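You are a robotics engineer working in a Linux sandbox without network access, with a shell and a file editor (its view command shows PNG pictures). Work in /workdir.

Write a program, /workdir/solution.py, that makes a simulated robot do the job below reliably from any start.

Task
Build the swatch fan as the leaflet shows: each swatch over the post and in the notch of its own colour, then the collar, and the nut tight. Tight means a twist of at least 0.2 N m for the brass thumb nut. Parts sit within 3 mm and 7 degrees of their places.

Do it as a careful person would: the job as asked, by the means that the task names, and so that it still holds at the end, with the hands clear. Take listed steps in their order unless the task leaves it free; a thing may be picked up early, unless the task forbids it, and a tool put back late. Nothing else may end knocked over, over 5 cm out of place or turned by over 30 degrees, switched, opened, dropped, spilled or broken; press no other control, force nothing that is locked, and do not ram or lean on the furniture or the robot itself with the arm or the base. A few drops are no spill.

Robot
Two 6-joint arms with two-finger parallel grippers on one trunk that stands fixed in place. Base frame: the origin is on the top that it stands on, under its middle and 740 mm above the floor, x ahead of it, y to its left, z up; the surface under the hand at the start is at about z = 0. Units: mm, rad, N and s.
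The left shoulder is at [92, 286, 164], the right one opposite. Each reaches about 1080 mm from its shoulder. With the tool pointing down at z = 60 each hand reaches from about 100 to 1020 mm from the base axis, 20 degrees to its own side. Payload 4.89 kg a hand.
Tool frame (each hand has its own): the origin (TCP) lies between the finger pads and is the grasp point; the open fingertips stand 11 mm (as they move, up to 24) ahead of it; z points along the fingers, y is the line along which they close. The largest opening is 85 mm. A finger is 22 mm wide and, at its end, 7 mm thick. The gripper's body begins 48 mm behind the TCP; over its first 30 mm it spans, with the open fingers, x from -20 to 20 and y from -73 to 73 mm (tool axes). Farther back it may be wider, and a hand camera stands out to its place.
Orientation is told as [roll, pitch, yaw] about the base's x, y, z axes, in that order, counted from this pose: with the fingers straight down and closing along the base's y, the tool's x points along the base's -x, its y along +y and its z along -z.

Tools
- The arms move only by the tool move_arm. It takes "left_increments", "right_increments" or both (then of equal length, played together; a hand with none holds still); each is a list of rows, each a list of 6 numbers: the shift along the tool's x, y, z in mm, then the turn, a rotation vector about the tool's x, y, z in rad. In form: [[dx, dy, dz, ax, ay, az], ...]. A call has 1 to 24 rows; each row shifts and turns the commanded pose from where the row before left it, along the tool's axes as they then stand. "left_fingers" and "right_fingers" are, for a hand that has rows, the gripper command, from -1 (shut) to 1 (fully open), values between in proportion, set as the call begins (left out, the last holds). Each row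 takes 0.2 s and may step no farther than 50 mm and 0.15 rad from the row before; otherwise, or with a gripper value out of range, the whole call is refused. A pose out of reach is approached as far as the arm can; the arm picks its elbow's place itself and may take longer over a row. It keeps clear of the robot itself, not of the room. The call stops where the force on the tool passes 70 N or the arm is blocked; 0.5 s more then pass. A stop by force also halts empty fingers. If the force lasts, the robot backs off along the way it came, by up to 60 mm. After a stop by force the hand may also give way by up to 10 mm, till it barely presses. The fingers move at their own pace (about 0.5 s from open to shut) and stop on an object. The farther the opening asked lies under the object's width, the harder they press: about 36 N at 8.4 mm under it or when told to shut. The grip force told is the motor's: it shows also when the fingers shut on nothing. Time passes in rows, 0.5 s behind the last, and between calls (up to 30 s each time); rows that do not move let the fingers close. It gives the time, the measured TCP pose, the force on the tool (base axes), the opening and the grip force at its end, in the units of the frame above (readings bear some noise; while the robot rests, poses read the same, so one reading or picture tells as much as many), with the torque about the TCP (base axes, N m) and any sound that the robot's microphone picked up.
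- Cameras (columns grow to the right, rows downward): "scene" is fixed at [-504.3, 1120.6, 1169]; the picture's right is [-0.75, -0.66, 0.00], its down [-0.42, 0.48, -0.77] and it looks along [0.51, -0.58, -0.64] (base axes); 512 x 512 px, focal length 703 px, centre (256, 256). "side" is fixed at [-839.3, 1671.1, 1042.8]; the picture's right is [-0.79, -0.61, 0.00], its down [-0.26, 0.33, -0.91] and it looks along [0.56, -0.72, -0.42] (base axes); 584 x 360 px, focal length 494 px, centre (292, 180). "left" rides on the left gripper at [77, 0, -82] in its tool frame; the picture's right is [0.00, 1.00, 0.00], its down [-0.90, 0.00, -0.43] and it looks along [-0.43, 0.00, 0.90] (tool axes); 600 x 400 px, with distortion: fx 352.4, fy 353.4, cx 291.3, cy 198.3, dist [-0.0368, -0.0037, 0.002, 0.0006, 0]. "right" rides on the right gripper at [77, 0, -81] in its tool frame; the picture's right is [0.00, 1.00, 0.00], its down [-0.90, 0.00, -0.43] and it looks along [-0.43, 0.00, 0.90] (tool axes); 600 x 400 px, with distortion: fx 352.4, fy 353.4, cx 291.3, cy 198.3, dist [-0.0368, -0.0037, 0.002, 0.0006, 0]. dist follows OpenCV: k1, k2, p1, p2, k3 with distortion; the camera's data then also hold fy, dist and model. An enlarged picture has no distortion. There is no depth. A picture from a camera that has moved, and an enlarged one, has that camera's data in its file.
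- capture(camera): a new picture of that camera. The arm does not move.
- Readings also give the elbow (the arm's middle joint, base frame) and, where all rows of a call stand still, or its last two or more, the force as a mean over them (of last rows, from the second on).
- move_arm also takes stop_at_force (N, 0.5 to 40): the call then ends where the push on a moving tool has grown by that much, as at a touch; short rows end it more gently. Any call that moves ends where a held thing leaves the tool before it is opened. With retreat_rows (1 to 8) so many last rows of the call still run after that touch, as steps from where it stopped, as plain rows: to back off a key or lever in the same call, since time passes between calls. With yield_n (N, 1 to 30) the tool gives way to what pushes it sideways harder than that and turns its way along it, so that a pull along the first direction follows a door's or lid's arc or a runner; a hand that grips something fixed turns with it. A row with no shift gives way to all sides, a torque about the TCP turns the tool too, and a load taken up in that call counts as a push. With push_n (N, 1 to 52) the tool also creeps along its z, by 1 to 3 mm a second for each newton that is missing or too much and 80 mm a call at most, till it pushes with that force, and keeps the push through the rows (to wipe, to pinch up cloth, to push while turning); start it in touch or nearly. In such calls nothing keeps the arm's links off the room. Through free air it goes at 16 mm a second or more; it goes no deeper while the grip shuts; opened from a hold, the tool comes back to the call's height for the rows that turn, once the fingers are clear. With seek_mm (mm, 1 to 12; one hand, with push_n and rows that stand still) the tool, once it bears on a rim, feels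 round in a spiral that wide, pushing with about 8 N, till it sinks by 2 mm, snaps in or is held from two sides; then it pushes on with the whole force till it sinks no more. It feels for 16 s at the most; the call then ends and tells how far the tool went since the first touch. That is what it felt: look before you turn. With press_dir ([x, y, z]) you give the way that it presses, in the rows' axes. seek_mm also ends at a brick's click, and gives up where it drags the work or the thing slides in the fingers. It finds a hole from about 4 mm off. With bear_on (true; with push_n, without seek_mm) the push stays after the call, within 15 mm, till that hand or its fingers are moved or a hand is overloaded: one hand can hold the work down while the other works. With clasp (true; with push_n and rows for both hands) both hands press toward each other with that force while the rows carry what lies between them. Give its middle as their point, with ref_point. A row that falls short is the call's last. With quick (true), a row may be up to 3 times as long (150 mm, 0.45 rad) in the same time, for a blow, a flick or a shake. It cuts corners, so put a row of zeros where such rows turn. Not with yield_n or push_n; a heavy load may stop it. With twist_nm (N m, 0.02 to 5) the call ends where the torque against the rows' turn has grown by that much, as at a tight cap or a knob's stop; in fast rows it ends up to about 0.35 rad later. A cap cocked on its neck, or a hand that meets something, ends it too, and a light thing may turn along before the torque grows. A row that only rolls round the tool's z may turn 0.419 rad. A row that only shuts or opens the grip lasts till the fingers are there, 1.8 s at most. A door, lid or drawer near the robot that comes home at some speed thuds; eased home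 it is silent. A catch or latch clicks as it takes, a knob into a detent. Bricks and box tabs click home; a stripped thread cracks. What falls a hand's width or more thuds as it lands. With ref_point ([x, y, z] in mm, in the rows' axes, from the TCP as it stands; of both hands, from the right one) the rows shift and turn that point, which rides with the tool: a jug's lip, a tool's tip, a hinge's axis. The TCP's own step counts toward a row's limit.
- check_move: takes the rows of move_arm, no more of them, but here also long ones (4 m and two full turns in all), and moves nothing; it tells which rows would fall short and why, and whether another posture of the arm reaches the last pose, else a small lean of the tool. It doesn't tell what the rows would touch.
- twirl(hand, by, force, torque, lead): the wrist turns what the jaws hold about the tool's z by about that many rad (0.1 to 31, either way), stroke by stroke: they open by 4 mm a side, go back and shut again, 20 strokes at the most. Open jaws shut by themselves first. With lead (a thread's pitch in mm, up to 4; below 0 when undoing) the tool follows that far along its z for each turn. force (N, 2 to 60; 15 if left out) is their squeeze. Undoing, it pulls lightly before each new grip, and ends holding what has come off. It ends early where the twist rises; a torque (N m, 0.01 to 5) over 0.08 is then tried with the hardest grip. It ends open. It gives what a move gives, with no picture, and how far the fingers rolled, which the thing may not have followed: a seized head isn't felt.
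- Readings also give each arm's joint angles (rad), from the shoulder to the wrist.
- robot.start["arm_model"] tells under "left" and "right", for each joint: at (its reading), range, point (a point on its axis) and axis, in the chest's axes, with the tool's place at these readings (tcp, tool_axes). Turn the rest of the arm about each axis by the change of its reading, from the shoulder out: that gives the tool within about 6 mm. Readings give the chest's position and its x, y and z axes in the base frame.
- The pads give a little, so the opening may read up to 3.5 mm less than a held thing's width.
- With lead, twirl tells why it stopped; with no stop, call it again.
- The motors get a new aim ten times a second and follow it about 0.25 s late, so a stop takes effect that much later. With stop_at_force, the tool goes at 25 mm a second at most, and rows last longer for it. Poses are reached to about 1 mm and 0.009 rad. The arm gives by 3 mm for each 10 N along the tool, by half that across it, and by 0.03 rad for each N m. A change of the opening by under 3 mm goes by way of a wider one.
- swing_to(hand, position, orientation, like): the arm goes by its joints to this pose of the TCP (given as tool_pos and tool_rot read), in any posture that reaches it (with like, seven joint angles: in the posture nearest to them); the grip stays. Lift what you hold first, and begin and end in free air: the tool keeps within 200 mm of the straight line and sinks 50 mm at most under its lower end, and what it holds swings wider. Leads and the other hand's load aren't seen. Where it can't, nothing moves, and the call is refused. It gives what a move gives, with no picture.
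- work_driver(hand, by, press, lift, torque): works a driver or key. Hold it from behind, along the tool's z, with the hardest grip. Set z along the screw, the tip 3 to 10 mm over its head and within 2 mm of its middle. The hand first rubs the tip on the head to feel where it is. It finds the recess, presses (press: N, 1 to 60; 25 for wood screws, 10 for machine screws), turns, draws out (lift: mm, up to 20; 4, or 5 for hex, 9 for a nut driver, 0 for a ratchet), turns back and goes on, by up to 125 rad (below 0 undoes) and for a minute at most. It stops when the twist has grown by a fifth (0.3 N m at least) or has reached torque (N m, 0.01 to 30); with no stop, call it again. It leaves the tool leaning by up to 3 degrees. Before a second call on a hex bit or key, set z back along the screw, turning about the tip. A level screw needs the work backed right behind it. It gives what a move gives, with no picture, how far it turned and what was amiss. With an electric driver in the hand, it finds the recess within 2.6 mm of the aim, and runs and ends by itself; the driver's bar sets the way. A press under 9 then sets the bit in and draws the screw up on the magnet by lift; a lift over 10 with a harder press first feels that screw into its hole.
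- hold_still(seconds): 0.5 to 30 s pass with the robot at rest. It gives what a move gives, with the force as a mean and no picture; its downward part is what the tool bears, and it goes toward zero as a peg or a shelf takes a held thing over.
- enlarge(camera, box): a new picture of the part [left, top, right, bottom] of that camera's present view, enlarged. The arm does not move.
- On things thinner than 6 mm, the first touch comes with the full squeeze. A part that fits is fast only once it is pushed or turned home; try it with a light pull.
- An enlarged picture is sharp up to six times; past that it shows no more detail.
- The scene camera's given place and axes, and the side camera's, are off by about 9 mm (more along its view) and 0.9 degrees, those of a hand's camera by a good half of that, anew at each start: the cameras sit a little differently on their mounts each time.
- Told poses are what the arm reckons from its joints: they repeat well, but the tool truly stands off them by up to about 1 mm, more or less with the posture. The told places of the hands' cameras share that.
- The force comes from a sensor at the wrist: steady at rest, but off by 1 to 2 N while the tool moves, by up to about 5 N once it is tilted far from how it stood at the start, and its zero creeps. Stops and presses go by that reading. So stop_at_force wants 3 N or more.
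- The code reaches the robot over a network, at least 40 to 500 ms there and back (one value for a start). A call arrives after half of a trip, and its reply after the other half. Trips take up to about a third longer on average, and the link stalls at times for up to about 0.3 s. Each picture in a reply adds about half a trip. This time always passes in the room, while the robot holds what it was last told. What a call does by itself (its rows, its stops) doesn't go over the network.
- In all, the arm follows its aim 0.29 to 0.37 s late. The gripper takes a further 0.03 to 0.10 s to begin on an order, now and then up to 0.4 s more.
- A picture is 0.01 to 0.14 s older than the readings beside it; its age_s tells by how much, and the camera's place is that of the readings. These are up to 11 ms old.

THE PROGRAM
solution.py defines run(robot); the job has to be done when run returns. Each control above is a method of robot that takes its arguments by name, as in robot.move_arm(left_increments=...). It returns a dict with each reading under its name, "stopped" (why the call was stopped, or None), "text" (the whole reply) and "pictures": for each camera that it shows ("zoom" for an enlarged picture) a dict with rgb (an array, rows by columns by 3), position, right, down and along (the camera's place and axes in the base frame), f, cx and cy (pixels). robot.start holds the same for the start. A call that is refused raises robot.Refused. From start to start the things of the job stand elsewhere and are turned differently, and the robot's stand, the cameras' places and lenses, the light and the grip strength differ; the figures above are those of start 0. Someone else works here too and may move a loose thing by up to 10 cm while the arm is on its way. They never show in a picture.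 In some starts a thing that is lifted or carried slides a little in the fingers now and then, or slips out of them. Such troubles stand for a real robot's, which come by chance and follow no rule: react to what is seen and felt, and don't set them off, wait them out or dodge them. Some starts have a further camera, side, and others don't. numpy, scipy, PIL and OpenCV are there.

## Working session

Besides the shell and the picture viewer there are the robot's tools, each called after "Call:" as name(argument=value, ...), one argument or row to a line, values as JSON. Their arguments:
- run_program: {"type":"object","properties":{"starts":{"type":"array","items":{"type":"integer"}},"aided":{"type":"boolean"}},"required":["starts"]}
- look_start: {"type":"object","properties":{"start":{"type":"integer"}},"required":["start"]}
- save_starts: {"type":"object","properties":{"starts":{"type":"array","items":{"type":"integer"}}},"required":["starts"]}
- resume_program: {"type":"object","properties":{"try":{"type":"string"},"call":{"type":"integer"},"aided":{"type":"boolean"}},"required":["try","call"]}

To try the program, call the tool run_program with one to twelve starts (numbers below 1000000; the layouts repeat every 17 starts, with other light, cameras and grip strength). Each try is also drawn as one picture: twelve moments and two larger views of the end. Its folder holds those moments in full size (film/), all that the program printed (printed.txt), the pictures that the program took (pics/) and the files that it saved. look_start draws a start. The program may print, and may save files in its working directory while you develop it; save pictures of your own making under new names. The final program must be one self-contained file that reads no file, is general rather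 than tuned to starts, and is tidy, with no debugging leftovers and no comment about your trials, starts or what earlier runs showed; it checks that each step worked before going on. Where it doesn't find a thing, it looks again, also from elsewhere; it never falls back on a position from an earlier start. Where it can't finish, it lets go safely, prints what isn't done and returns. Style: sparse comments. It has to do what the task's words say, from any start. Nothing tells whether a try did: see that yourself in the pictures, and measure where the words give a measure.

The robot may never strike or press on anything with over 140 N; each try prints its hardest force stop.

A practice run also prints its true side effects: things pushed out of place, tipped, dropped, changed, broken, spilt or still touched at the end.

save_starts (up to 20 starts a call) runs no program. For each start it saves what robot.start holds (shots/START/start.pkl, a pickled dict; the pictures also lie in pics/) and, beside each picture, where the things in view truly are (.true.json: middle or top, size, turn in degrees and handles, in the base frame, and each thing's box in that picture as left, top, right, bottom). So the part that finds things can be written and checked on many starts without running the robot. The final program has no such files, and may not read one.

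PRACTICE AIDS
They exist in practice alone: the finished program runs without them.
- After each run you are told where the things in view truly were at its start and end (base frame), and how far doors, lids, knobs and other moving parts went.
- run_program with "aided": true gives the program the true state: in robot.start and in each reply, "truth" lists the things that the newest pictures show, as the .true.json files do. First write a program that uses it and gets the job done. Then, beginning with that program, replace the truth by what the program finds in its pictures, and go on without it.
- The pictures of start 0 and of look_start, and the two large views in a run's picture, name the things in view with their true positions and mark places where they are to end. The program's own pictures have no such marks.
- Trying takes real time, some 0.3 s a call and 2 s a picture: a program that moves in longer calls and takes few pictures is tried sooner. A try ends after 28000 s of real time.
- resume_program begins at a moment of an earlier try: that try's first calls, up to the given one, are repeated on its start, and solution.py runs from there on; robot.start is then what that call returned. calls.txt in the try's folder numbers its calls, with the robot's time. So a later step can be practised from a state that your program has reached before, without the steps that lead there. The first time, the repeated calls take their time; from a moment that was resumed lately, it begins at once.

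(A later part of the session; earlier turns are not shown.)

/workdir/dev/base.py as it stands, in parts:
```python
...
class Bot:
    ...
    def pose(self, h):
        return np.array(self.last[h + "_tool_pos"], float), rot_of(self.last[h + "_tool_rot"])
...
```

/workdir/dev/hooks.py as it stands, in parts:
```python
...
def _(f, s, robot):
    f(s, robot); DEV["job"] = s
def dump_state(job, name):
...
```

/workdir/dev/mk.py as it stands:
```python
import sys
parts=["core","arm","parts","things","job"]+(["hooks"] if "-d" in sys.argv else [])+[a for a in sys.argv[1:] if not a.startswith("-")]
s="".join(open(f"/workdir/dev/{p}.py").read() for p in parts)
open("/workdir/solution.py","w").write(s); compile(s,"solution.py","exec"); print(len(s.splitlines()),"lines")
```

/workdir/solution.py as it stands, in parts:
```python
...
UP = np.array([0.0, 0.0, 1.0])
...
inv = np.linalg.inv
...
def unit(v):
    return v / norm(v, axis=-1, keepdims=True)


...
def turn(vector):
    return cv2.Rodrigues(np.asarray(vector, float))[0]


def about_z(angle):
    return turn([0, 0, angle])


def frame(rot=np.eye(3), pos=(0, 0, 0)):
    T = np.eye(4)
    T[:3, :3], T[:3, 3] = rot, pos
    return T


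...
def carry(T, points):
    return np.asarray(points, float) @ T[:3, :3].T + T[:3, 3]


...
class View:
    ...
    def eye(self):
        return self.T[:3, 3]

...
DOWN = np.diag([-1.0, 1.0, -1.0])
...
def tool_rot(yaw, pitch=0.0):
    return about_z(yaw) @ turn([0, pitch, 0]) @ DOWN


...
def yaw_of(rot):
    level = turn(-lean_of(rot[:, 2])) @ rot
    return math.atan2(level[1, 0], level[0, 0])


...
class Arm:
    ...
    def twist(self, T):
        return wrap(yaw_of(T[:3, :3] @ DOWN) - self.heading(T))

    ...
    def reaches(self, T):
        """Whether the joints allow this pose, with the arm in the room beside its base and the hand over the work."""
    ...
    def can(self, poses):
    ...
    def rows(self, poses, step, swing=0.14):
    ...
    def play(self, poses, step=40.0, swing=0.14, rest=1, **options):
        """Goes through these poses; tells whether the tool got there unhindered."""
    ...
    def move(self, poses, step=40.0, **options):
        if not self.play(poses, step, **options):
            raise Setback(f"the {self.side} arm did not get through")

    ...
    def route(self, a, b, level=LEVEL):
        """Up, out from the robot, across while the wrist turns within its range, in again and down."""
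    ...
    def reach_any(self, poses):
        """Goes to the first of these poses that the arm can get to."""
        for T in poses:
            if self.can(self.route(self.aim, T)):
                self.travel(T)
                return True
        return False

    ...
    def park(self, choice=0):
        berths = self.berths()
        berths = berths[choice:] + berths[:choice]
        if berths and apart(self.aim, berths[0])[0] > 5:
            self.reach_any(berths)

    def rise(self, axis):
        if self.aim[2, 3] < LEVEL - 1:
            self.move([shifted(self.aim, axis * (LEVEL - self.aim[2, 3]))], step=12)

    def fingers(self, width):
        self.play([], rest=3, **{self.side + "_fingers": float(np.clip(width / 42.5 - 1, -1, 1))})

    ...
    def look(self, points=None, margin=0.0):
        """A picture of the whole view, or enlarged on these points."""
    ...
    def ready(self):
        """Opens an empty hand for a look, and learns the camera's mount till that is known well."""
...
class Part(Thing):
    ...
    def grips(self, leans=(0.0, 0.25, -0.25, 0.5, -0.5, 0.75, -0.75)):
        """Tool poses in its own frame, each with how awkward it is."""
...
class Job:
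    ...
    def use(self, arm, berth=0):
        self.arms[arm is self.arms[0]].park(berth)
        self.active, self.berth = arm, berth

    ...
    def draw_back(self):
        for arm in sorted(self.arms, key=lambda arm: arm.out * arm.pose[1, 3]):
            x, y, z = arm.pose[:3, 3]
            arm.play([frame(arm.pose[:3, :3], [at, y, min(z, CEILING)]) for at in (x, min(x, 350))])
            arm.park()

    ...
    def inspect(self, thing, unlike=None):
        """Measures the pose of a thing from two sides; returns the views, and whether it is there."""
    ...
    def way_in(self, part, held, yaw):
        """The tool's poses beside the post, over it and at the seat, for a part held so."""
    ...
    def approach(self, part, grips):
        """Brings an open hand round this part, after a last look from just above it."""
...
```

```bash
cd /workdir; ls runs | tail -30; for s in 0 14 7 11; do echo "=== $s"; ls runs/029_start$s | head -5; ls runs/029_start$s | wc -l; head -c 5000 runs/029_start$s/log.txt; done; nproc; free -g
```

```text
018_start5
019_start12
020_start12
021_start17
021_start18
021_start19
021_start20
021_start21
021_start22
021_start23
021_start24
021_start25
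022_start26
022_start27
022_start28
022_start29
022_start30
022_start31
022_start32
022_start33
023_start1
024_start12
025_start12
026_start12
027_start12
028_start12
029_start0
029_start11
029_start14
029_start7
=== 0
calls.txt
dbg_001_stand_m1.jpg
dbg_002_stand_m2.jpg
dbg_003_red.jpg
dbg_004_red.jpg
62
[7 9s] camera right 0.91 [ 2.5   2.9  -9.07] [ 0.05  0.27 -0.42]
[10 16s] find 1 views; missing ['orange swatch', 'green swatch', 'collar', 'nut'] [('stand', 'err [ 0.75 -1.11 -6.74]'), ('red swatch', 'err [-2.92  2.32  1.04]'), ('yellow swatch', 'err [22.26  0.87 -4.32]'), ('blue swatch', 'err [-1.99  1.24 -2.94]'), ('purple swatch', 'err [ -24.07 -145.71   -7.22]')] cpu 1.6
[25 42s] camera left 1.0 [-0.27 -2.68 -0.06] [-0.15  0.21 -0.14]
[29 48s] find 5 views; missing [] [('orange swatch', 'err [-0.1  -2.04  1.53]'), ('green swatch', 'err [-2.34 -2.73  1.76]'), ('collar', 'err [-152.88 -312.14    0.  ]'), ('nut', 'err [-0.45 -1.29  3.83]')] cpu 15.4
[32 69s] #1 match stand x1 q=0.41 [243.15 -21.71   5.49] [ 0.08  0.01 72.62] err [-0.92  1.09 -0.49] cpu 0.5
[35 75s] #2 match stand x2 q=0.43 [242.88 -21.63   6.02] [ 0.21 -0.04 72.57] err [-1.13  1.09  0.11] cpu 0.8
[35 75s] ===== red swatch
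[41 89s] #3 match red swatch x1 q=0.87 [ 292.71 -218.03   17.18] [-0.   -0.02  1.49] err [-1.31  0.55  2.2 ] cpu 0.4
[44 95s] #4 match red swatch x2 q=0.73 [ 292.79 -218.02   16.33] [ 0.34 -0.14  1.47] err [-1.23  0.53  1.48] cpu 0.5
[46 95s] plan red swatch right berth 0 [30.   0.  22.9] [0. 0. 0.] twist -0.21 cpu 0.1
[49 104s] #5 approach red swatch q=0.84 moved [-0.03 -0.33 -0.58] [-0.02 -0.08 -0.01]
[53 114s]    holding 12.1 grip N 35.9
[55 120s] STOP move_arm stopped in row 24 (right hand): the held thing left the tool; the commanded pose is now the measured one
Trying again: the red swatch slipped out of the fingers.
[60 127s] #6 match stand x1 q=0.54 [242.62 -21.94   6.6 ] [ 0.15 -0.02 72.38] err [-1.29  0.78  0.66] cpu 0.6
[63 133s] #7 match stand x2 q=0.49 [242.69 -21.93   6.75] [ 0.01  0.01 72.41] err [-1.27  0.86  0.75] cpu 0.9
[66 139s] #8 match red swatch x1 q=0.24 [268.24 -17.84  16.58] [  0.12   0.12 116.06] err [  4.45  -3.04 -13.39] cpu 1.9
[74 153s] #9 match red swatch x1 q=0.37 [258.34 -25.85  12.2 ] [  0.    -0.19 113.77] err [ -3.26 -10.03 -17.7 ] cpu 1.8
[78 164s] #10 match red swatch x2 q=0.17 [265.16 -11.91  29.83] [ -5.61  -1.09 119.19] err [-1.75  1.33 -3.96] cpu 3.3
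[92 194s] find 4 views; missing [] [('red swatch', 'err [ 409.35 -154.34   16.17]')] cpu 1.9
[97 208s] #11 match red swatch x1 q=0.31 [624.45 -64.95  26.21] [   0.03   -0.8  -116.79] err [ 359.93 -159.37   -3.44] cpu 1.9
[99 208s] #12 match red swatch x1 q=0.28 [626.89 -60.4   11.23] [   0.04    0.04 -116.44] err [ 362.73 -155.02  -18.82] cpu 1.7
[103 220s] #13 match red swatch x2 q=0.34 [ 603.39 -160.61   38.13] [  49.15   25.3  -108.17] err [ 348.62 -241.    -37.11] cpu 3.3
[123 265s] find 6 views; missing [] [('red swatch', 'err [ 425.37 -222.15   -6.71]')] cpu 3.1
[128 281s] STOP move_arm stopped in row 6 (right hand): the force on the tool passed its limit at 74 N (the readings are from after the stop); the commanded pose is now the measured one
[128 281s]    not arrived right (np.float64(36.459578894748404), np.float64(0.27262730578822336)) stopped in row 6 (right hand): the force on the tool passed its limit at 74 N (the readings are from after the stop); the commanded pose is now the me
Trying again: the right arm did not get through.
[130 287s]    not arrived right (np.float64(14.558597045956935), np.float64(0.040504499830533204)) 
Trying again: the right arm did not get through.
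[133 290s] #14 match stand x1 q=0.00 None  cpu 0.7
[138 301s] #15 match stand x1 q=0.00 None  cpu 0.7
[153 327s] find 4 views; missing ['stand'] [] cpu 0.8
[169 356s] find 8 views; missing ['stand'] [] cpu 1.5
[173 367s] #16 match stand x1 q=0.00 None  cpu 0.6
[197 420s] find 6 views; missing ['stand'] [] cpu 1.1
[200 426s] #17 match stand x1 q=0.00 None  cpu 0.7
Trying again: the stand is nowhere to be seen.
[204 431s] #18 match stand x1 q=0.41 [243.11 -21.64   5.48] [ 0.01  0.01 72.73] err [-1.04  1.21 -0.52] cpu 0.7
[208 442s] #19 match stand x2 q=0.00 None  cpu 1.2
[211 446s] #20 match stand x1 q=0.00 None  cpu 0.8
[225 478s]    not arrived left (np.float64(6.054533006424581), np.float64(0.008303247135909637)) 
Trying again: the left arm did not get through.
[228 482s] #21 match stand x1 q=0.00 None  cpu 0.8
[232 489s] #22 match stand x1 q=0.00 None  cpu 0.7
[249 521s] find 4 views; missing ['stand'] [] cpu 1.1
[265 550s] find 8 views; missing ['stand'] [] cpu 1.9
[268 558s] #23 match stand x1 q=0.48 [243.41 -21.57   5.42] [ 0.04 -0.03 72.75] err [-0.76  1.26 -0.55] cpu 0.5
[271 564s] #24 match stand x2 q=0.50 [243.23 -21.31   5.68] [ 0.31 -0.3  72.59] err [-0.88  1.28 -0.06] cpu 0.8
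[275 577s]    not arrived right (np.float64(7.996349432363918), np.float64(0.07635325123937999)) 
Trying again: the right arm did not get through.
[277 583s]    not arrived right (np.float64(23.139461177946814), np.float64(0.08013975211146615)) 
Trying again: the right arm did not get through.
[280 586s] #25 match stand x1 q=0.54 [242.87 -22.17   6.28] [ 0.19 -0.19 72.43] err [-1.13  0.48  0.44] cpu 0.6
[283 592s] #26 match stand x2 q=0.52 [242.63 -22.44   7.28] [-=== 14
calls.txt
dbg_001_stand_m1.jpg
dbg_002_stand_m2.jpg
dbg_003_red.jpg
dbg_004_red.jpg
70
[7 7s] camera right 0.93 [ 0.11 -6.4   2.05] [ 0.43  0.43 -0.03]
[10 12s] find 1 views; missing ['stand', 'orange swatch', 'green swatch', 'purple swatch', 'collar', 'nut'] [('red swatch', 'err [-2.32 -4.65 25.94]'), ('yellow swatch', 'err [-0.19 -0.88 -2.6 ]'), ('blue swatch', 'err [-1.58  0.68 -1.1 ]')] cpu 0.8
[19 24s] find 3 views; missing [] [('stand', 'err [  7.26 -11.35   1.96]')] cpu 0.6
[27 35s] camera left 0.92 [ 0.1  -3.32  4.36] [0.54 0.05 0.61]
[28 35s] #1 match stand x1 q=0.28 [ 52.49 220.02   3.45] [  0.08  -0.31 -23.95] err [ 0.65  0.19 -0.37] cpu 2.1
[32 43s] #2 match stand x2 q=0.40 [ 53.5  220.14   1.77] [  0.95  -3.12 -23.3 ] err [ 0.06  0.52 -0.47] cpu 0.6
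[32 43s] ===== red swatch
[38 56s] #3 match red swatch x1 q=0.44 [ 240.14 -153.25   19.29] [-0.33 -0.05 -0.44] err [0.14 0.3  4.34] cpu 1.4
[42 64s] #4 match red swatch x2 q=0.49 [ 239.54 -153.09   16.52] [-0.52  0.35 -0.43] err [-0.45  0.47  1.14] cpu 2.9
[75 77s] plan red swatch left berth 0 [35.1   0.   22.26] [ 0.   14.32  0.  ] twist 0.90 cpu 0.3
[79 87s] #5 approach red swatch q=0.70 moved [0.81 0.22 0.27] [-0.   -0.04  0.25]
[83 94s]    holding 12.0 grip N 31.9
[83 94s] set down red swatch [28.55  0.37 29.38] [ -0.07 165.53  -0.22]
[86 98s]    down [  -0.83 -418.42  -11.78] stop
[94 114s] #6 match red swatch x1 q=0.51 [ 240.11 -154.3    18.32] [ 0.14  0.15 -0.67] err [ 0.11 -0.02  3.16] cpu 0.3
Trying again: no hand gets a view of the red swatch.
[101 123s] #7 match stand x1 q=0.36 [ 53.39 219.42   1.38] [  0.93  -3.14 -23.35] err [-0.07 -0.21 -0.85] cpu 0.5
[106 128s] #8 match stand x2 q=0.39 [ 53.33 219.47   1.49] [  0.64  -3.32 -23.3 ] err [-0.2   0.06 -0.6 ] cpu 0.8
[111 137s] #9 match red swatch x1 q=0.52 [ 240.   -154.56   17.38] [-0.02 -0.33 -0.64] err [-0.02 -0.24  2.74] cpu 1.1
Trying again: no hand gets a view of the red swatch.
[118 145s] #10 match stand x1 q=0.40 [ 53.42 219.53   0.89] [  0.65  -3.32 -23.39] err [-0.13  0.05 -1.19] cpu 0.5
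[123 151s] #11 match stand x2 q=0.37 [ 53.08 219.66   1.96] [  0.64  -3.19 -23.27] err [-0.37  0.25 -0.2 ] cpu 0.8
[128 159s] #12 match red swatch x1 q=0.51 [ 240.21 -154.43   18.45] [-0.02 -0.31 -0.71] err [ 0.19 -0.19  3.79] cpu 0.3
Trying again: no hand gets a view of the red swatch.
[134 166s] #13 match stand x1 q=0.38 [ 53.35 219.74   0.98] [  0.67  -3.21 -23.42] err [-0.14  0.23 -1.17] cpu 0.5
[139 172s] #14 match stand x2 q=0.39 [ 53.2  219.86   1.49] [  0.62  -3.25 -23.34] err [-0.29  0.43 -0.63] cpu 0.8
[144 181s] #15 match red swatch x1 q=0.51 [ 240.21 -154.53   18.42] [-0.02 -0.3  -0.7 ] err [ 0.19 -0.27  3.73] cpu 0.3
Trying again: no hand gets a view of the red swatch.
[150 188s] #16 match stand x1 q=0.38 [ 53.23 219.58   0.82] [  0.64  -3.27 -23.42] err [-0.3   0.09 -1.3 ] cpu 0.4
[155 194s] #17 match stand x2 q=0.40 [ 53.14 219.59   1.06] [  0.67  -3.3  -23.33] err [-0.39  0.13 -1.04] cpu 0.7
[160 202s] #18 match red swatch x1 q=0.54 [ 239.95 -154.6    16.94] [-0.01  0.04 -0.61] err [-0.05 -0.26  1.91] cpu 1.1
Trying again: no hand gets a view of the red swatch.
[167 210s] #19 match stand x1 q=0.38 [ 53.58 219.63   0.85] [  0.69  -3.3  -23.39] err [ 0.03  0.13 -1.25] cpu 0.5
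[172 216s] #20 match stand x2 q=0.36 [ 53.23 219.68   1.88] [  0.77  -3.19 -23.24] err [-0.22  0.21 -0.3 ] cpu 0.8
[177 224s] #21 match red swatch x1 q=0.53 [ 239.92 -154.47   16.95] [-0.01  0.03 -0.62] err [-0.08 -0.13  1.92] cpu 1.2
Trying again: no hand gets a view of the red swatch.
[184 233s] #22 match stand x1 q=0.38 [ 53.29 219.5    0.97] [  0.77  -3.19 -23.39] err [-0.2  -0.06 -1.21] cpu 0.5
[189 239s] #23 match stand x2 q=0.38 [ 53.11 219.57   1.48] [  0.66  -3.24 -23.3 ] err [-0.37  0.14 -0.65] cpu 0.8
[194 247s] #24 match red swatch x1 q=0.58 [ 239.53 -154.41   17.19] [ 0.02  5.02 -1.02] err [-0.45 -0.49 -3.16] cpu 1.2
Trying again: no hand gets a view of the red swatch.
[201 256s] #25 match stand x1 q=0.39 [ 53.57 219.47   1.15] [  0.67  -3.25 -23.41] err [ 0.05 -0.04 -0.98] cpu 0.5
[206 261s] #26 match stand x2 q=0.39 [ 53.37 219.57   1.75] [  0.63  -3.3  -23.31] err [-0.14  0.15 -0.35] cpu 0.8
[211 270s] #27 match red swatch x1 q=0.65 [ 239.59 -154.59   16.52] [-0.01  5.01 -0.98] err [-0.39 -0.63 -3.82] cpu 0.2
Trying again: no hand gets a view of the red swatch.
[218 277s] #28 match stand x1 q=0.39 [ 53.43 219.57   0.93] [  0.64  -3.3  -23.4 ] err [-0.11  0.1  -1.16] cpu 0.5
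[223 283s] #29 match stand x2 q=0.37 [ 53.15 219.58   1.74] [  0.67  -3.24 -23.26] err [-0.32  0.16 -0.4 ] cpu 0.7
[228 291s] #30 match red swatch x1 q=0.62 [ 239.49 -154.53   16.4 ] [-0.04  5.01 -0.98] err [-0.49 -0.57 -3.94] cpu 0.3
Trying again: no hand gets a view of the red swatch.
[235 299s] #31 match stand x1 q=0.38 [ 53.53 219.57   0.84] [  0.69  -3.25 -23.41] err [ 0.01  0.05 -1.29] cpu 0.5
[240 304s] #32 match stand x2 q=0.38 [ 53.34 219.68   1.47] [  0.63  -3.24 -23.32] err [-0.15  0.25 -0.66] cpu 0.8
[245 313s] #33 match red swatch x1 q=0.61 [ 239.53 -154.58   16.37] [-0.06  5.   -0.98] err [-0.45 === 7
calls.txt
film
film.png
log.txt
pics
7
[7 7s] camera right 0.96 [-2.06 -5.09 10.16] [0.46 0.23 0.14]
[10 13s] find 1 views; missing ['stand', 'orange swatch', 'green swatch', 'purple swatch', 'collar', 'nut'] [('red swatch', 'err [13.36 -1.56 -3.19]'), ('yellow swatch', 'err [-12.36  -2.38  -0.29]'), ('blue swatch', 'err [16.27 -0.08 -8.12]')] cpu 0.7
[10 13s] find 1 views; missing ['stand', 'orange swatch', 'green swatch', 'purple swatch', 'collar', 'nut'] [] cpu 0.1
[10 13s] find 0 views; missing ['stand'] [] cpu 0.0
[10 13s] find 0 views; missing ['stand'] [] cpu 0.0
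[10 13s] find 0 views; missing ['stand'] [] cpu 0.0
[10 13s] find 0 views; missing ['stand'] [] cpu 0.0
Not finished: the stand is nowhere to be seen. Not done: red swatch, orange swatch, yellow swatch, green swatch, blue swatch, purple swatch, collar, nut.
[10 13s] end; cpu 2
=== 11
calls.txt
dbg_001_stand_m1.jpg
dbg_002_stand_m2.jpg
dbg_003_red.jpg
dbg_004_red.jpg
163
[9 10s] camera right 0.96 [ 0.2   5.43 -5.97] [0.24 0.07 0.11]
[20 21s] camera left 0.82 [ 0.35  1.19 -2.95] [ 0.1   0.53 -0.07]
[21 21s] find 3 views; missing [] [('stand', 'err [-1.38  2.3  -6.97]'), ('red swatch', 'err [-1.28  1.54 -0.77]'), ('orange swatch', 'err [ 10.42  -0.31 -10.73]'), ('yellow swatch', 'err [-2.81  1.38  0.77]'), ('green swatch', 'err [-3.46  0.57 -2.36]'), ('blue swatch', 'err [ 0.73  0.99 -2.94]'), ('purple swatch', 'err [-0.83  0.96 -2.21]'), ('collar', 'err [-139.76  216.66   -0.  ]'), ('nut', 'err [-0.02  0.76 -0.5 ]')] cpu 11.9
[28 42s] camera left 0.86 [ 0.62  1.09 -2.92] [ 0.02  0.43 -0.01]
[29 42s] #1 match stand x1 q=0.30 [266.45  -0.13   4.89] [  0.     0.03 -90.18] err [-0.65  0.36 -1.12] cpu 2.7
[34 50s] camera left 0.9 [ 0.55  1.05 -2.82] [-0.01  0.46 -0.03]
[35 50s] #2 match stand x2 q=0.32 [266.52  -0.23   4.58] [  0.14  -0.01 -90.1 ] err [-0.6   0.21 -1.47] cpu 4.2
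[35 50s] ===== red swatch
[41 66s] #3 match red swatch x1 q=0.84 [ 312.89 -276.97   17.31] [ 0.   -0.    0.28] err [-0.11  0.34  2.31] cpu 0.4
[44 71s] #4 match red swatch x2 q=0.70 [ 312.96 -276.97   16.  ] [0.65 0.23 0.28] err [-0.03  0.29  0.75] cpu 0.4
[46 71s] plan red swatch right berth 0 [30.   0.  22.9] [0. 0. 0.] twist -0.02 cpu 0.1
[49 78s] #5 approach red swatch q=0.78 moved [-0.22  0.2  -0.14] [-0.04 -0.11 -0.09]
[53 85s]    holding 11.9 grip N 32.1
[57 89s] #6 sight red swatch q=0.76 moved [-0.38  0.57  0.67] [-0.17  0.26 -0.03]
[57 89s] #7 sight stand q=0.53 moved [-0.04  0.43  1.97] [ 0.   -0.    0.11]
[61 107s]    down [ 0.13 -0.38  0.41] stop
[67 115s] #8 match red swatch x1 q=0.71 [266.78  -0.78  27.49] [  0.18  -0.09 -39.38] err [-0.08  0.51  3.52] cpu 0.4
[70 120s] #9 match red swatch x2 q=0.61 [267.05  -0.56  25.72] [  3.81  -1.06 -39.56] err [-0.04  0.42  1.41] cpu 0.5
[70 120s] sits red swatch True [ 0.48 -0.06  0.46] [3.72 0.29 0.3 ]
[70 120s] ===== orange swatch
[75 131s] #10 match orange swatch x1 q=0.38 [310.42 163.07  16.34] [ 0.13  2.4  -0.03] err [-0.51  0.04 -1.22] cpu 1.7
[78 137s] #11 match orange swatch x2 q=0.39 [310.42 162.87  14.57] [1.11 2.34 0.16] err [-0.5   0.01 -2.92] cpu 3.2
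[80 137s] plan orange swatch left berth 0 [30.   0.  22.9] [0. 0. 0.] twist 0.39 cpu 0.1
[83 147s] #12 approach orange swatch q=0.36 moved [-0.1   0.14  0.22] [-0.03 -0.06  0.24]
[87 154s]    holding 11.9 grip N 32.5
[91 159s] #13 sight orange swatch q=0.51 moved [ 0.01 -0.23  1.68] [0.22 2.23 0.4 ]
[91 159s] #14 sight orange swatch q=0.51 moved [ 0.01 -0.23  1.68] [0.22 2.23 0.4 ]
[91 159s] #15 sight orange swatch q=0.53 moved [-0.17 -0.21 -0.77] [ 0.31 -1.46  0.27]
[91 159s] #16 sight orange swatch q=0.47 moved [ 0.4  -0.27  4.05] [ 0.06  5.25 -0.55]
[91 159s] #17 sight orange swatch q=0.50 moved [-0.45 -0.18 -4.46] [ 0.24 -4.41 -0.07]
[91 159s] #18 sight orange swatch q=0.37 moved [ 1.24 -0.3   7.55] [-0.07  5.97 -0.86]
[91 159s] #19 sight stand q=0.33 moved [ 0.07 -0.36 -2.27] [ 0.    0.01 -0.17]
[93 163s]    down [ 0.05 -0.12 44.99] stop
[96 176s]    down [-0.81 -0.24  9.63] stop
[98 181s]    down [-1.22 -0.5   1.99] stop
[100 185s]    down [-0.96 -0.58  1.24] stop
[108 200s] #20 match orange swatch x1 q=0.58 [266.23  -0.93  30.69] [  0.2   -0.01 -60.1 ] err [-0.36 -0.81  1.6 ] cpu 0.3
[111 205s] #21 match orange swatch x2 q=0.59 [266.23  -0.53  30.04] [  0.55   0.96 -59.83] err [-0.09 -0.31 -0.08] cpu 0.4
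[111 205s] sits orange swatch True [-0.1  -0.49  0.2 ] [-0.1   1.    0.14]
[111 205s] ===== yellow swatch
[114 211s] #22 match yellow swatch x1 q=0.64 [ 313.42 -396.62   17.1 ] [-0.04 -0.01  0.41] err [-0.58  0.82  2.12] cpu 0.3
[118 219s] #23 match yellow swatch x2 q=0.62 [ 313.38 -397.04   14.86] [-0.12  0.85  0.29] err [-0.58  0.27 -1.04] cpu 0.5
[120 219s] plan yellow swatch right berth 0 [30.   0.  22.9] [0. 0. 0.] twist 0.40 cpu 0.1
[124 229s] #24 approach yellow swatch q=0.71 moved [-0.15  0.2   1.21] [ 0.03 -0.11 -0.03]
[128 236s]    holding 11.9 grip N 31.9
[132 241s] #25 sight yellow swatch q=0.65 moved [-0.11 -0.1   0.5 ] [ 0.01 -0.26  0.14]
[132 241s] #26 sight stand q=0.46 moved [-0.44 -0.36  0.04] [-0.01  0.    0.22]
[135 250s]    down [-0.74  0.66 23.48] stop
[138 261s]    down [-0.49  0.38  0.44] stop
[144 268s] #27 match yellow swatch x1 q=0.81 [266.94   0.64  38.82] [  0.06   0.06 -79.8 ] err [-0.26  0.6   4.73] cpu 0.4
[148 277s] #28 match yellow swatch x2 q=0.72 [266.71   0.36  33.46] [ -0.69   0.15 -79.84] err [-0.5   0.34 -0.22] cpu 0.4
[148 277s] sits yellow swatch True [-0.61  0.23 -0.76] [-0.65 -0.4   0.03]
[148 277s] ===== green swatch
[155 290s] #29 match green swatch x1 q=0.50 [310.08 222.8   17.38] [0.03 0.   0.06] err [-0.92 -0.14  2.38] cpu 1.5
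[159 300s] #30 match green swatch x2 q=0.44 [310.45 222.63  13.39] [0.28 2.16 0.19] err [-0.48 -0.18 -3.91] cpu 3.4
[161 300s] plan green swatch left berth 0 [30.   0.  22.9] [0. 0. 0.] twist 0.21 cpu 0.1
[165 313s] #31 approach green swatch q=0.56 moved [-0.7   0.19  1.27] [ 0.   -0.12  0.29]
[169 321s]    holding2
               total        used        free      shared  buff/cache   available
Mem:               3           0           3           0           0           3
Swap:              0           0           0
```

```bash
cd /workdir; cat dev/draw.py dev/sheet.py; ls runs/029_start11 | head -80 | tr '\n' ' '; python3 dev/sheet.py /tmp/a.jpg 1 runs/029_start11/dbg_011_orange.jpg runs/029_start11/dbg_030_green.jpg runs/029_start14/dbg_004_red.jpg; python3 -c "import mujoco" ; pip list 2>/dev/null | head -40
```

```text
import numpy as np, cv2
from PIL import Image
def overlay(view, items, gamma=0.7, color=(0,255,0)):
    im=(255*(view.rgb/255.)**gamma).astype(np.uint8).copy()
    for model,T in items:
        e=model.visible((np.linalg.inv(T)@np.r_[view.eye,1])[:3])
        P=e[:,:3]@T[:3,:3].T+T[:3,3]
        if not len(P): continue
        P=P[view.shows(P)]
        for u,v in view.pixels(P): cv2.circle(im,(int(round(u*16)),int(round(v*16))),12,color,-1,cv2.LINE_AA,4)
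    return im
def sheet(ims,out,cols=2):
    w=max(i.shape[1] for i in ims); h=max(i.shape[0] for i in ims)
    W=Image.new('RGB',(w*cols,h*((len(ims)+cols-1)//cols)))
    for k,i in enumerate(ims): W.paste(Image.fromarray(i),((k%cols)*w,(k//cols)*h))
    W.save(out)
import sys
from PIL import Image
out, cols, *fs = sys.argv[1:]
cols=int(cols)
ims=[Image.open(f).convert('RGB') for f in fs]
w=max(i.width for i in ims); h=max(i.height for i in ims)
W=Image.new('RGB',(w*cols,h*((len(ims)+cols-1)//cols)))
for k,i in enumerate(ims): W.paste(i,((k%cols)*w,(k//cols)*h))
W.save(out)
calls.txt dbg_001_stand_m1.jpg dbg_002_stand_m2.jpg dbg_003_red.jpg dbg_004_red.jpg dbg_005_red_approach.jpg dbg_006_red_sight.jpg dbg_007_stand_sight.jpg dbg_008_red.jpg dbg_009_red.jpg dbg_010_orange.jpg dbg_011_orange.jpg dbg_012_orange_approach.jpg dbg_013_orange_sight.jpg dbg_014_orange_sight.jpg dbg_015_orange_sight.jpg dbg_016_orange_sight.jpg dbg_017_orange_sight.jpg dbg_018_orange_sight.jpg dbg_019_stand_sight.jpg dbg_020_orange.jpg dbg_021_orange.jpg dbg_022_yellow.jpg dbg_023_yellow.jpg dbg_024_yellow_approach.jpg dbg_025_yellow_sight.jpg dbg_026_stand_sight.jpg dbg_027_yellow.jpg dbg_028_yellow.jpg dbg_029_green.jpg dbg_030_green.jpg dbg_031_green_approach.jpg dbg_032_green_sight.jpg dbg_033_green_sight.jpg dbg_034_green_sight.jpg dbg_035_green_sight.jpg dbg_036_green_sight.jpg dbg_037_green_sight.jpg dbg_038_stand_sight.jpg dbg_039_green.jpg dbg_040_green.jpg dbg_041_blue.jpg dbg_042_blue.jpg dbg_043_blue_approach.jpg dbg_044_blue_sight.jpg dbg_045_stand_sight.jpg dbg_046_blue.jpg dbg_047_blue.jpg dbg_048_stand_m1.jpg dbg_049_stand_m2.jpg dbg_050_purple.jpg dbg_051_purple.jpg dbg_052_purple_approach.jpg dbg_053_stand_m1.jpg dbg_054_stand_m2.jpg dbg_055_purple.jpg dbg_056_purple.jpg dbg_057_purple_approach.jpg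 dbg_058_purple_sight.jpg dbg_059_stand_sight.jpg dbg_060_purple.jpg dbg_061_purple.jpg dbg_062_stand_m1.jpg dbg_063_stand_m2.jpg dbg_064_purple.jpg dbg_065_purple.jpg dbg_066_purple_approach.jpg dbg_067_purple_sight.jpg dbg_068_stand_sight.jpg dbg_069_purple.jpg dbg_070_purple.jpg dbg_071_stand_m1.jpg dbg_072_stand_m1.jpg dbg_073_stand_m2.jpg dbg_074_purple.jpg dbg_075_purple.jpg dbg_076_purple_approach.jpg dbg_077_stand_m1.jpg dbg_078_stand_m2.jpg dbg_079_purple.jpg 
```

View /tmp/a.jpg

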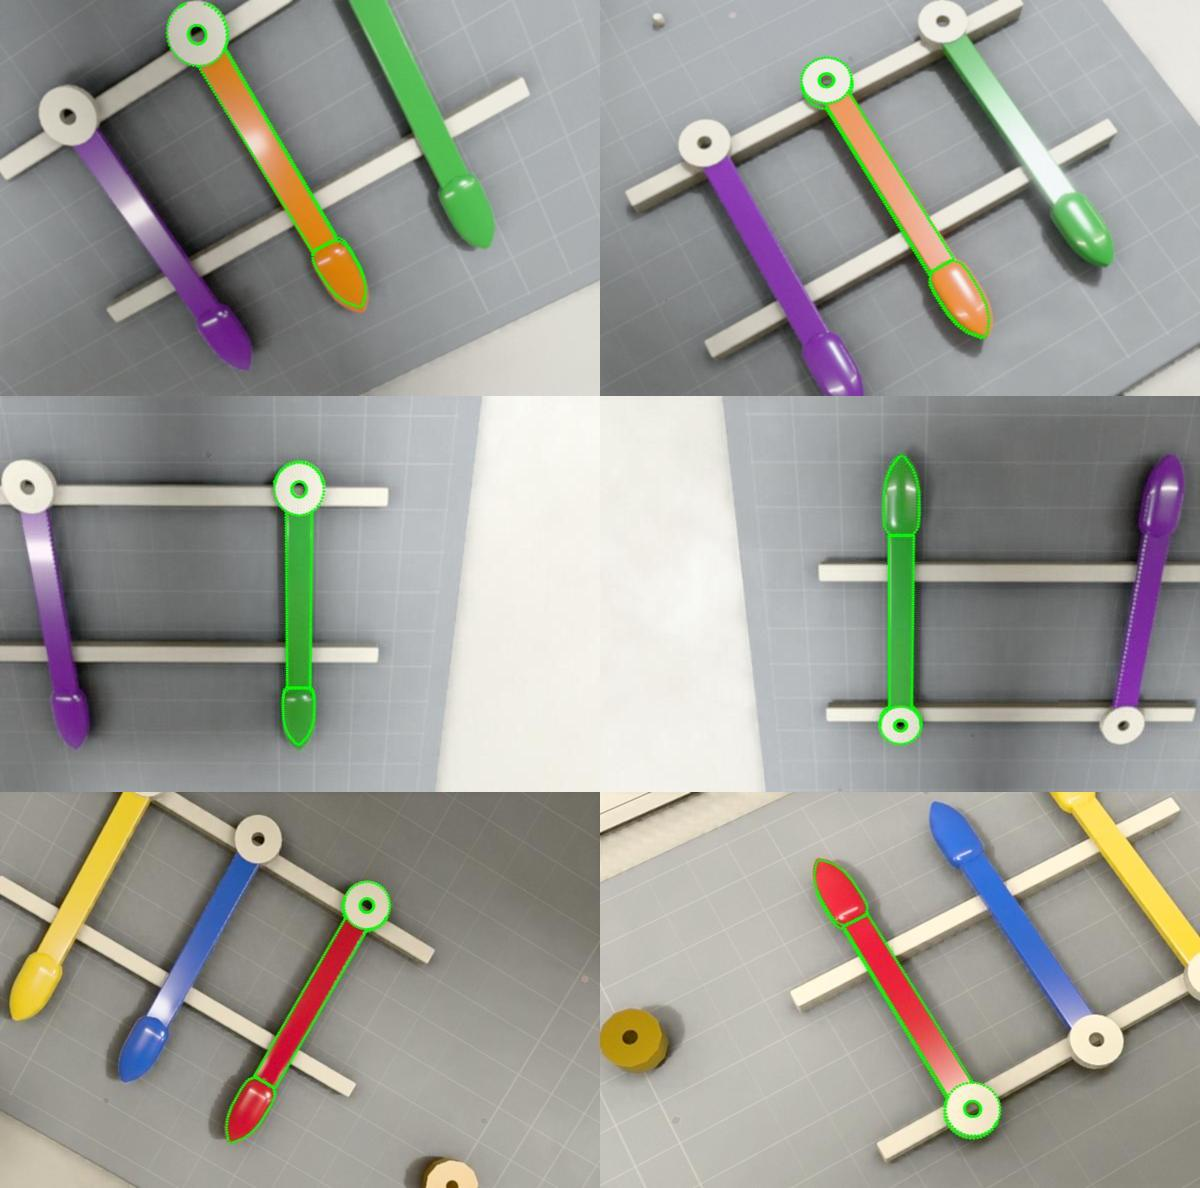

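```bash
cd /workdir; sed -n 44,80p runs/029_start14/calls.txt | cut -c1-330; ls shots/14 shots/14/pics; python3 dev/sheet.py /tmp/a.jpg 2 shots/14/pics/*scene.png shots/7/pics/*scene.png runs/029_start14/dbg_002_stand_m2.jpg
```

```text
44 71.6 s move_arm
45 71.6 s check_move
46 76.7 s move_arm
47 76.8 s check_move
48 76.8 s check_move
49 76.9 s check_move
50 76.9 s check_move
51 77.0 s check_move
52 77.0 s check_move
53 77.1 s check_move
54 77.1 s check_move
55 77.2 s check_move
56 77.2 s check_move
57 77.3 s check_move
58 77.3 s check_move
59 77.4 s check_move
60 77.5 s check_move
61 77.5 s check_move
62 77.6 s check_move
63 77.6 s check_move
64 77.7 s check_move
65 77.7 s check_move
66 77.8 s check_move
67 77.8 s check_move
68 77.9 s check_move
69 78.0 s check_move
70 78.0 s check_move
71 78.1 s check_move
72 78.1 s check_move
73 78.2 s check_move
74 78.2 s check_move
75 78.3 s check_move
76 79.9 s move_arm
77 85.4 s move_arm
78 86.6 s move_arm
79 86.7 s enlarge
80 88.1 s move_arm
shots/14:
pics
start.pkl

shots/14/pics:
000_left.json
000_left.png
000_left.true.json
000_right.json
000_right.png
000_right.true.json
000_scene.json
000_scene.png
000_scene.true.json
000_side.json
000_side.png
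000_side.true.json
```

View /tmp/a.jpg

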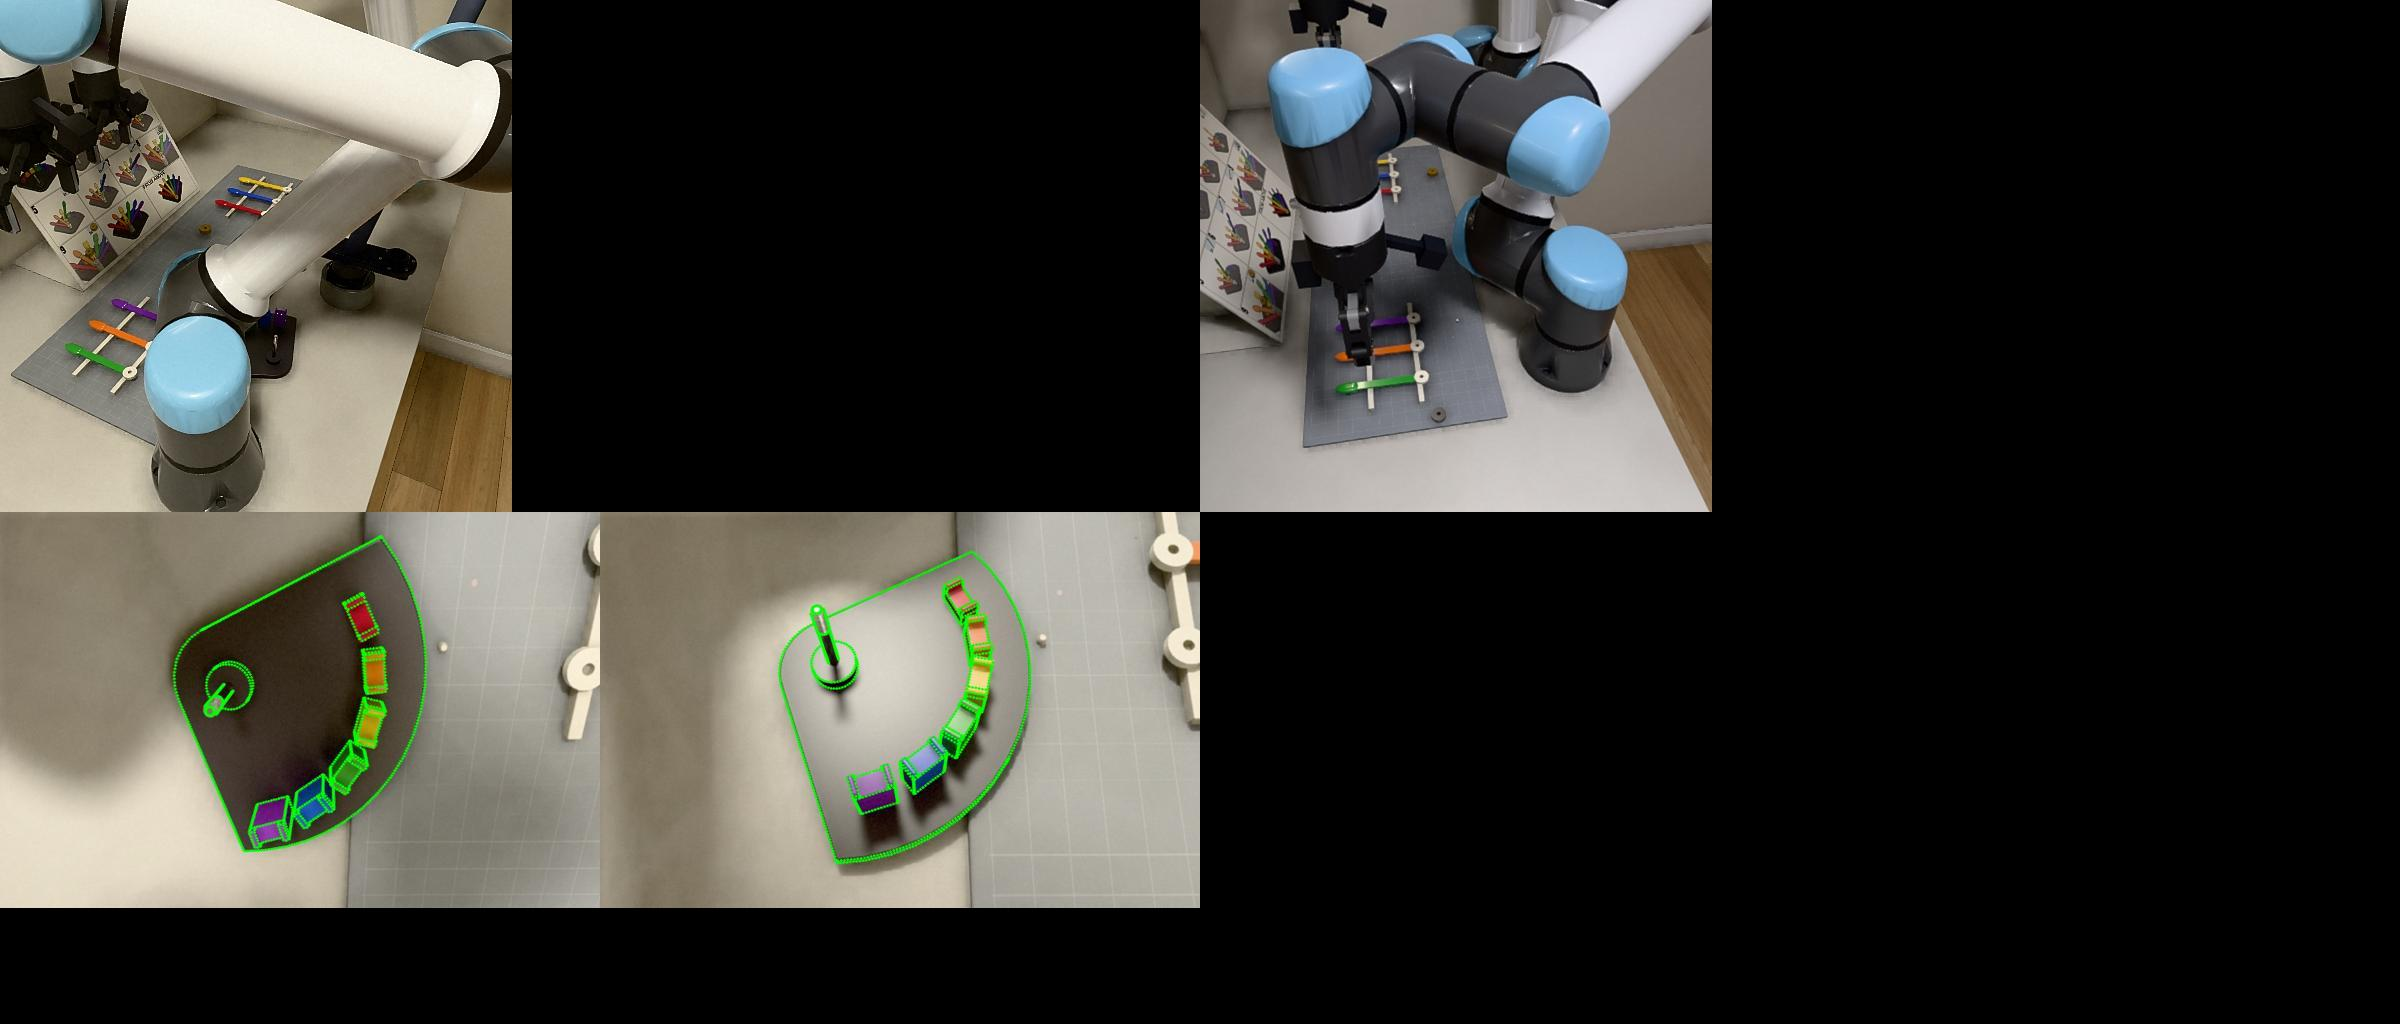

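```bash
cd /workdir; cat > dev/x_reach.py <<'EOF'


def run(robot):
    import json
    job = Job(robot)
    truth = {t["name"]: t for t in robot.start["truth"]}
    job.draw_back()
    for a in job.arms: a.room = 300
    L, R = job.arms
    layout = 14 if truth["swatch stand"]["centre"][0] < 95 else 7 if truth["swatch stand"]["centre"][0] < 130 else 12
    if layout != 12:
        S = frame(turn(np.radians([0.7, -3.2, -23.3])), [53.3, 219.6, 1.5])
        if layout == 7:
            t = truth["swatch stand"]; Rz = about_z(math.radians(t["yaw"] + 90)); S = frame(Rz, np.array(t["centre"]) - 36.5 * Rz[:, 0] - [0, 0, 34])
        job.stand.T = S
        print(S)
        for arm in (L, R):
            other = R if arm is L else L
            for berth in range(3):
                job.use(arm, berth); print("ARM", arm.side, "other at", other.pose[:3, 3])
                for part in job.swatches[0::5] + job.swatches[2:3] + [job.collar]:
                    part.T = np.eye(4)
                    for grip, cost in part.grips([0.0]):
                        if part is job.collar and abs(round(yaw_of(grip[:3, :3] @ DOWN) / (math.pi / 6))) % 2: continue
                        if grip[0, 3] in (42, 20): continue
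                        way = job.way_in(part, inv(grip), 0.0)
                        out = []
                        for T in way:
                            up = arm.route(arm.aim, T)
                            r = robot.check_move(**{arm.side + "_increments": arm.rows(up, 2000, math.pi)})["text"]
                            out.append(("m" if arm.reaches(T) else "-") + ("ok" if "fall short" not in r else r[:420].replace("\n", "|")))
                            if "fall short" in r: break
                        print(part.name, grip[0, 3], round(yaw_of(grip[:3, :3] @ DOWN), 1), way[0][:3, 3].round(), f"tw {arm.twist(way[0]):.2f}", out)
                if arm is L: break
        return
    keep = []
    def snap(arm, pts, tag):
        v = arm.look(pts, 8); keep.append((tag, {k: x for k, x in v.__dict__.items() if k not in ("smooth", "tints", "cover")}, R.pose.copy()))
    for a in job.arms: a.front = 440
    for a, y in ((L, 200), (R, -200)):
        job.use(a); a.reach_any([frame(tool_rot(0), [330, y, 280])]); a.ready(); a.ready()
    red = job.swatches[0]; t = truth["red swatch"]; Rz = about_z(math.radians(t["yaw"] + 90)); red.T = frame(Rz, np.array(t["centre"]) - 61 * Rz[:, 0] - [0, 0, 3])
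    job.inspect(red)
    job.stand.T = frame(pos=[297, 10, 6])
    arm = job.approach(red, [(g, c) for g, c in red.grips([0.0]) if g[0, 3] == 30 and g[0, 0] < 0]); held = inv(arm.pose) @ red.T; arm.fingers(0); arm.rise(UP)
    job.use(R)
    for roll in (0.0, 1.2, -1.2):
        P = frame(about_z(math.pi / 2) @ turn([roll, 0, 0]), [280, -110, 190])
        if not R.can([P @ inv(held)]): print("cannot", roll); continue
        R.move([P @ inv(held)])
        nail = carry(P, [(92, 0, 2), (135, 0, 2)])
        for yaw, pitch in ((-1.57, 0.0), (-1.57, 0.6), (-1.57, 1.1), (-0.8, 0.6), (-0.8, 1.1), (-0.3, 1.1), (-0.3, 0.5), (-2.3, 0.6)):
            rot = tool_rot(yaw, pitch); sight = L.camera[:3, 3] + 210 * unit(L.camera[:3, :3] @ [0, -0.22, 1])
            T = frame(rot, nail.mean(0) - rot @ sight)
            if T[2, 3] < 296 and "fall short" not in robot.check_move(left_increments=L.rows([T], 2000, math.pi))["text"]:
                L.play([T], rest=3); snap(L, nail, f"{roll} {yaw} {pitch} nail"); snap(L, carry(P, [(-11, 0, 0), (133, 0, 0)]), f"{roll} {yaw} {pitch} all")
            else: print("no view", roll, yaw, pitch, T[:3, 3])
        L.park()
    pickle.dump((keep, held), open("nail.pkl", "wb"))
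EOF
python3 dev/mk.py -d x_reach; sed -i 's/; DEV\["job"\] = s/; DEV["job"] = s/' dev/hooks.py; grep -n "class Spy" solution.py
```

```text
1507 lines
1346:class Spy:
```

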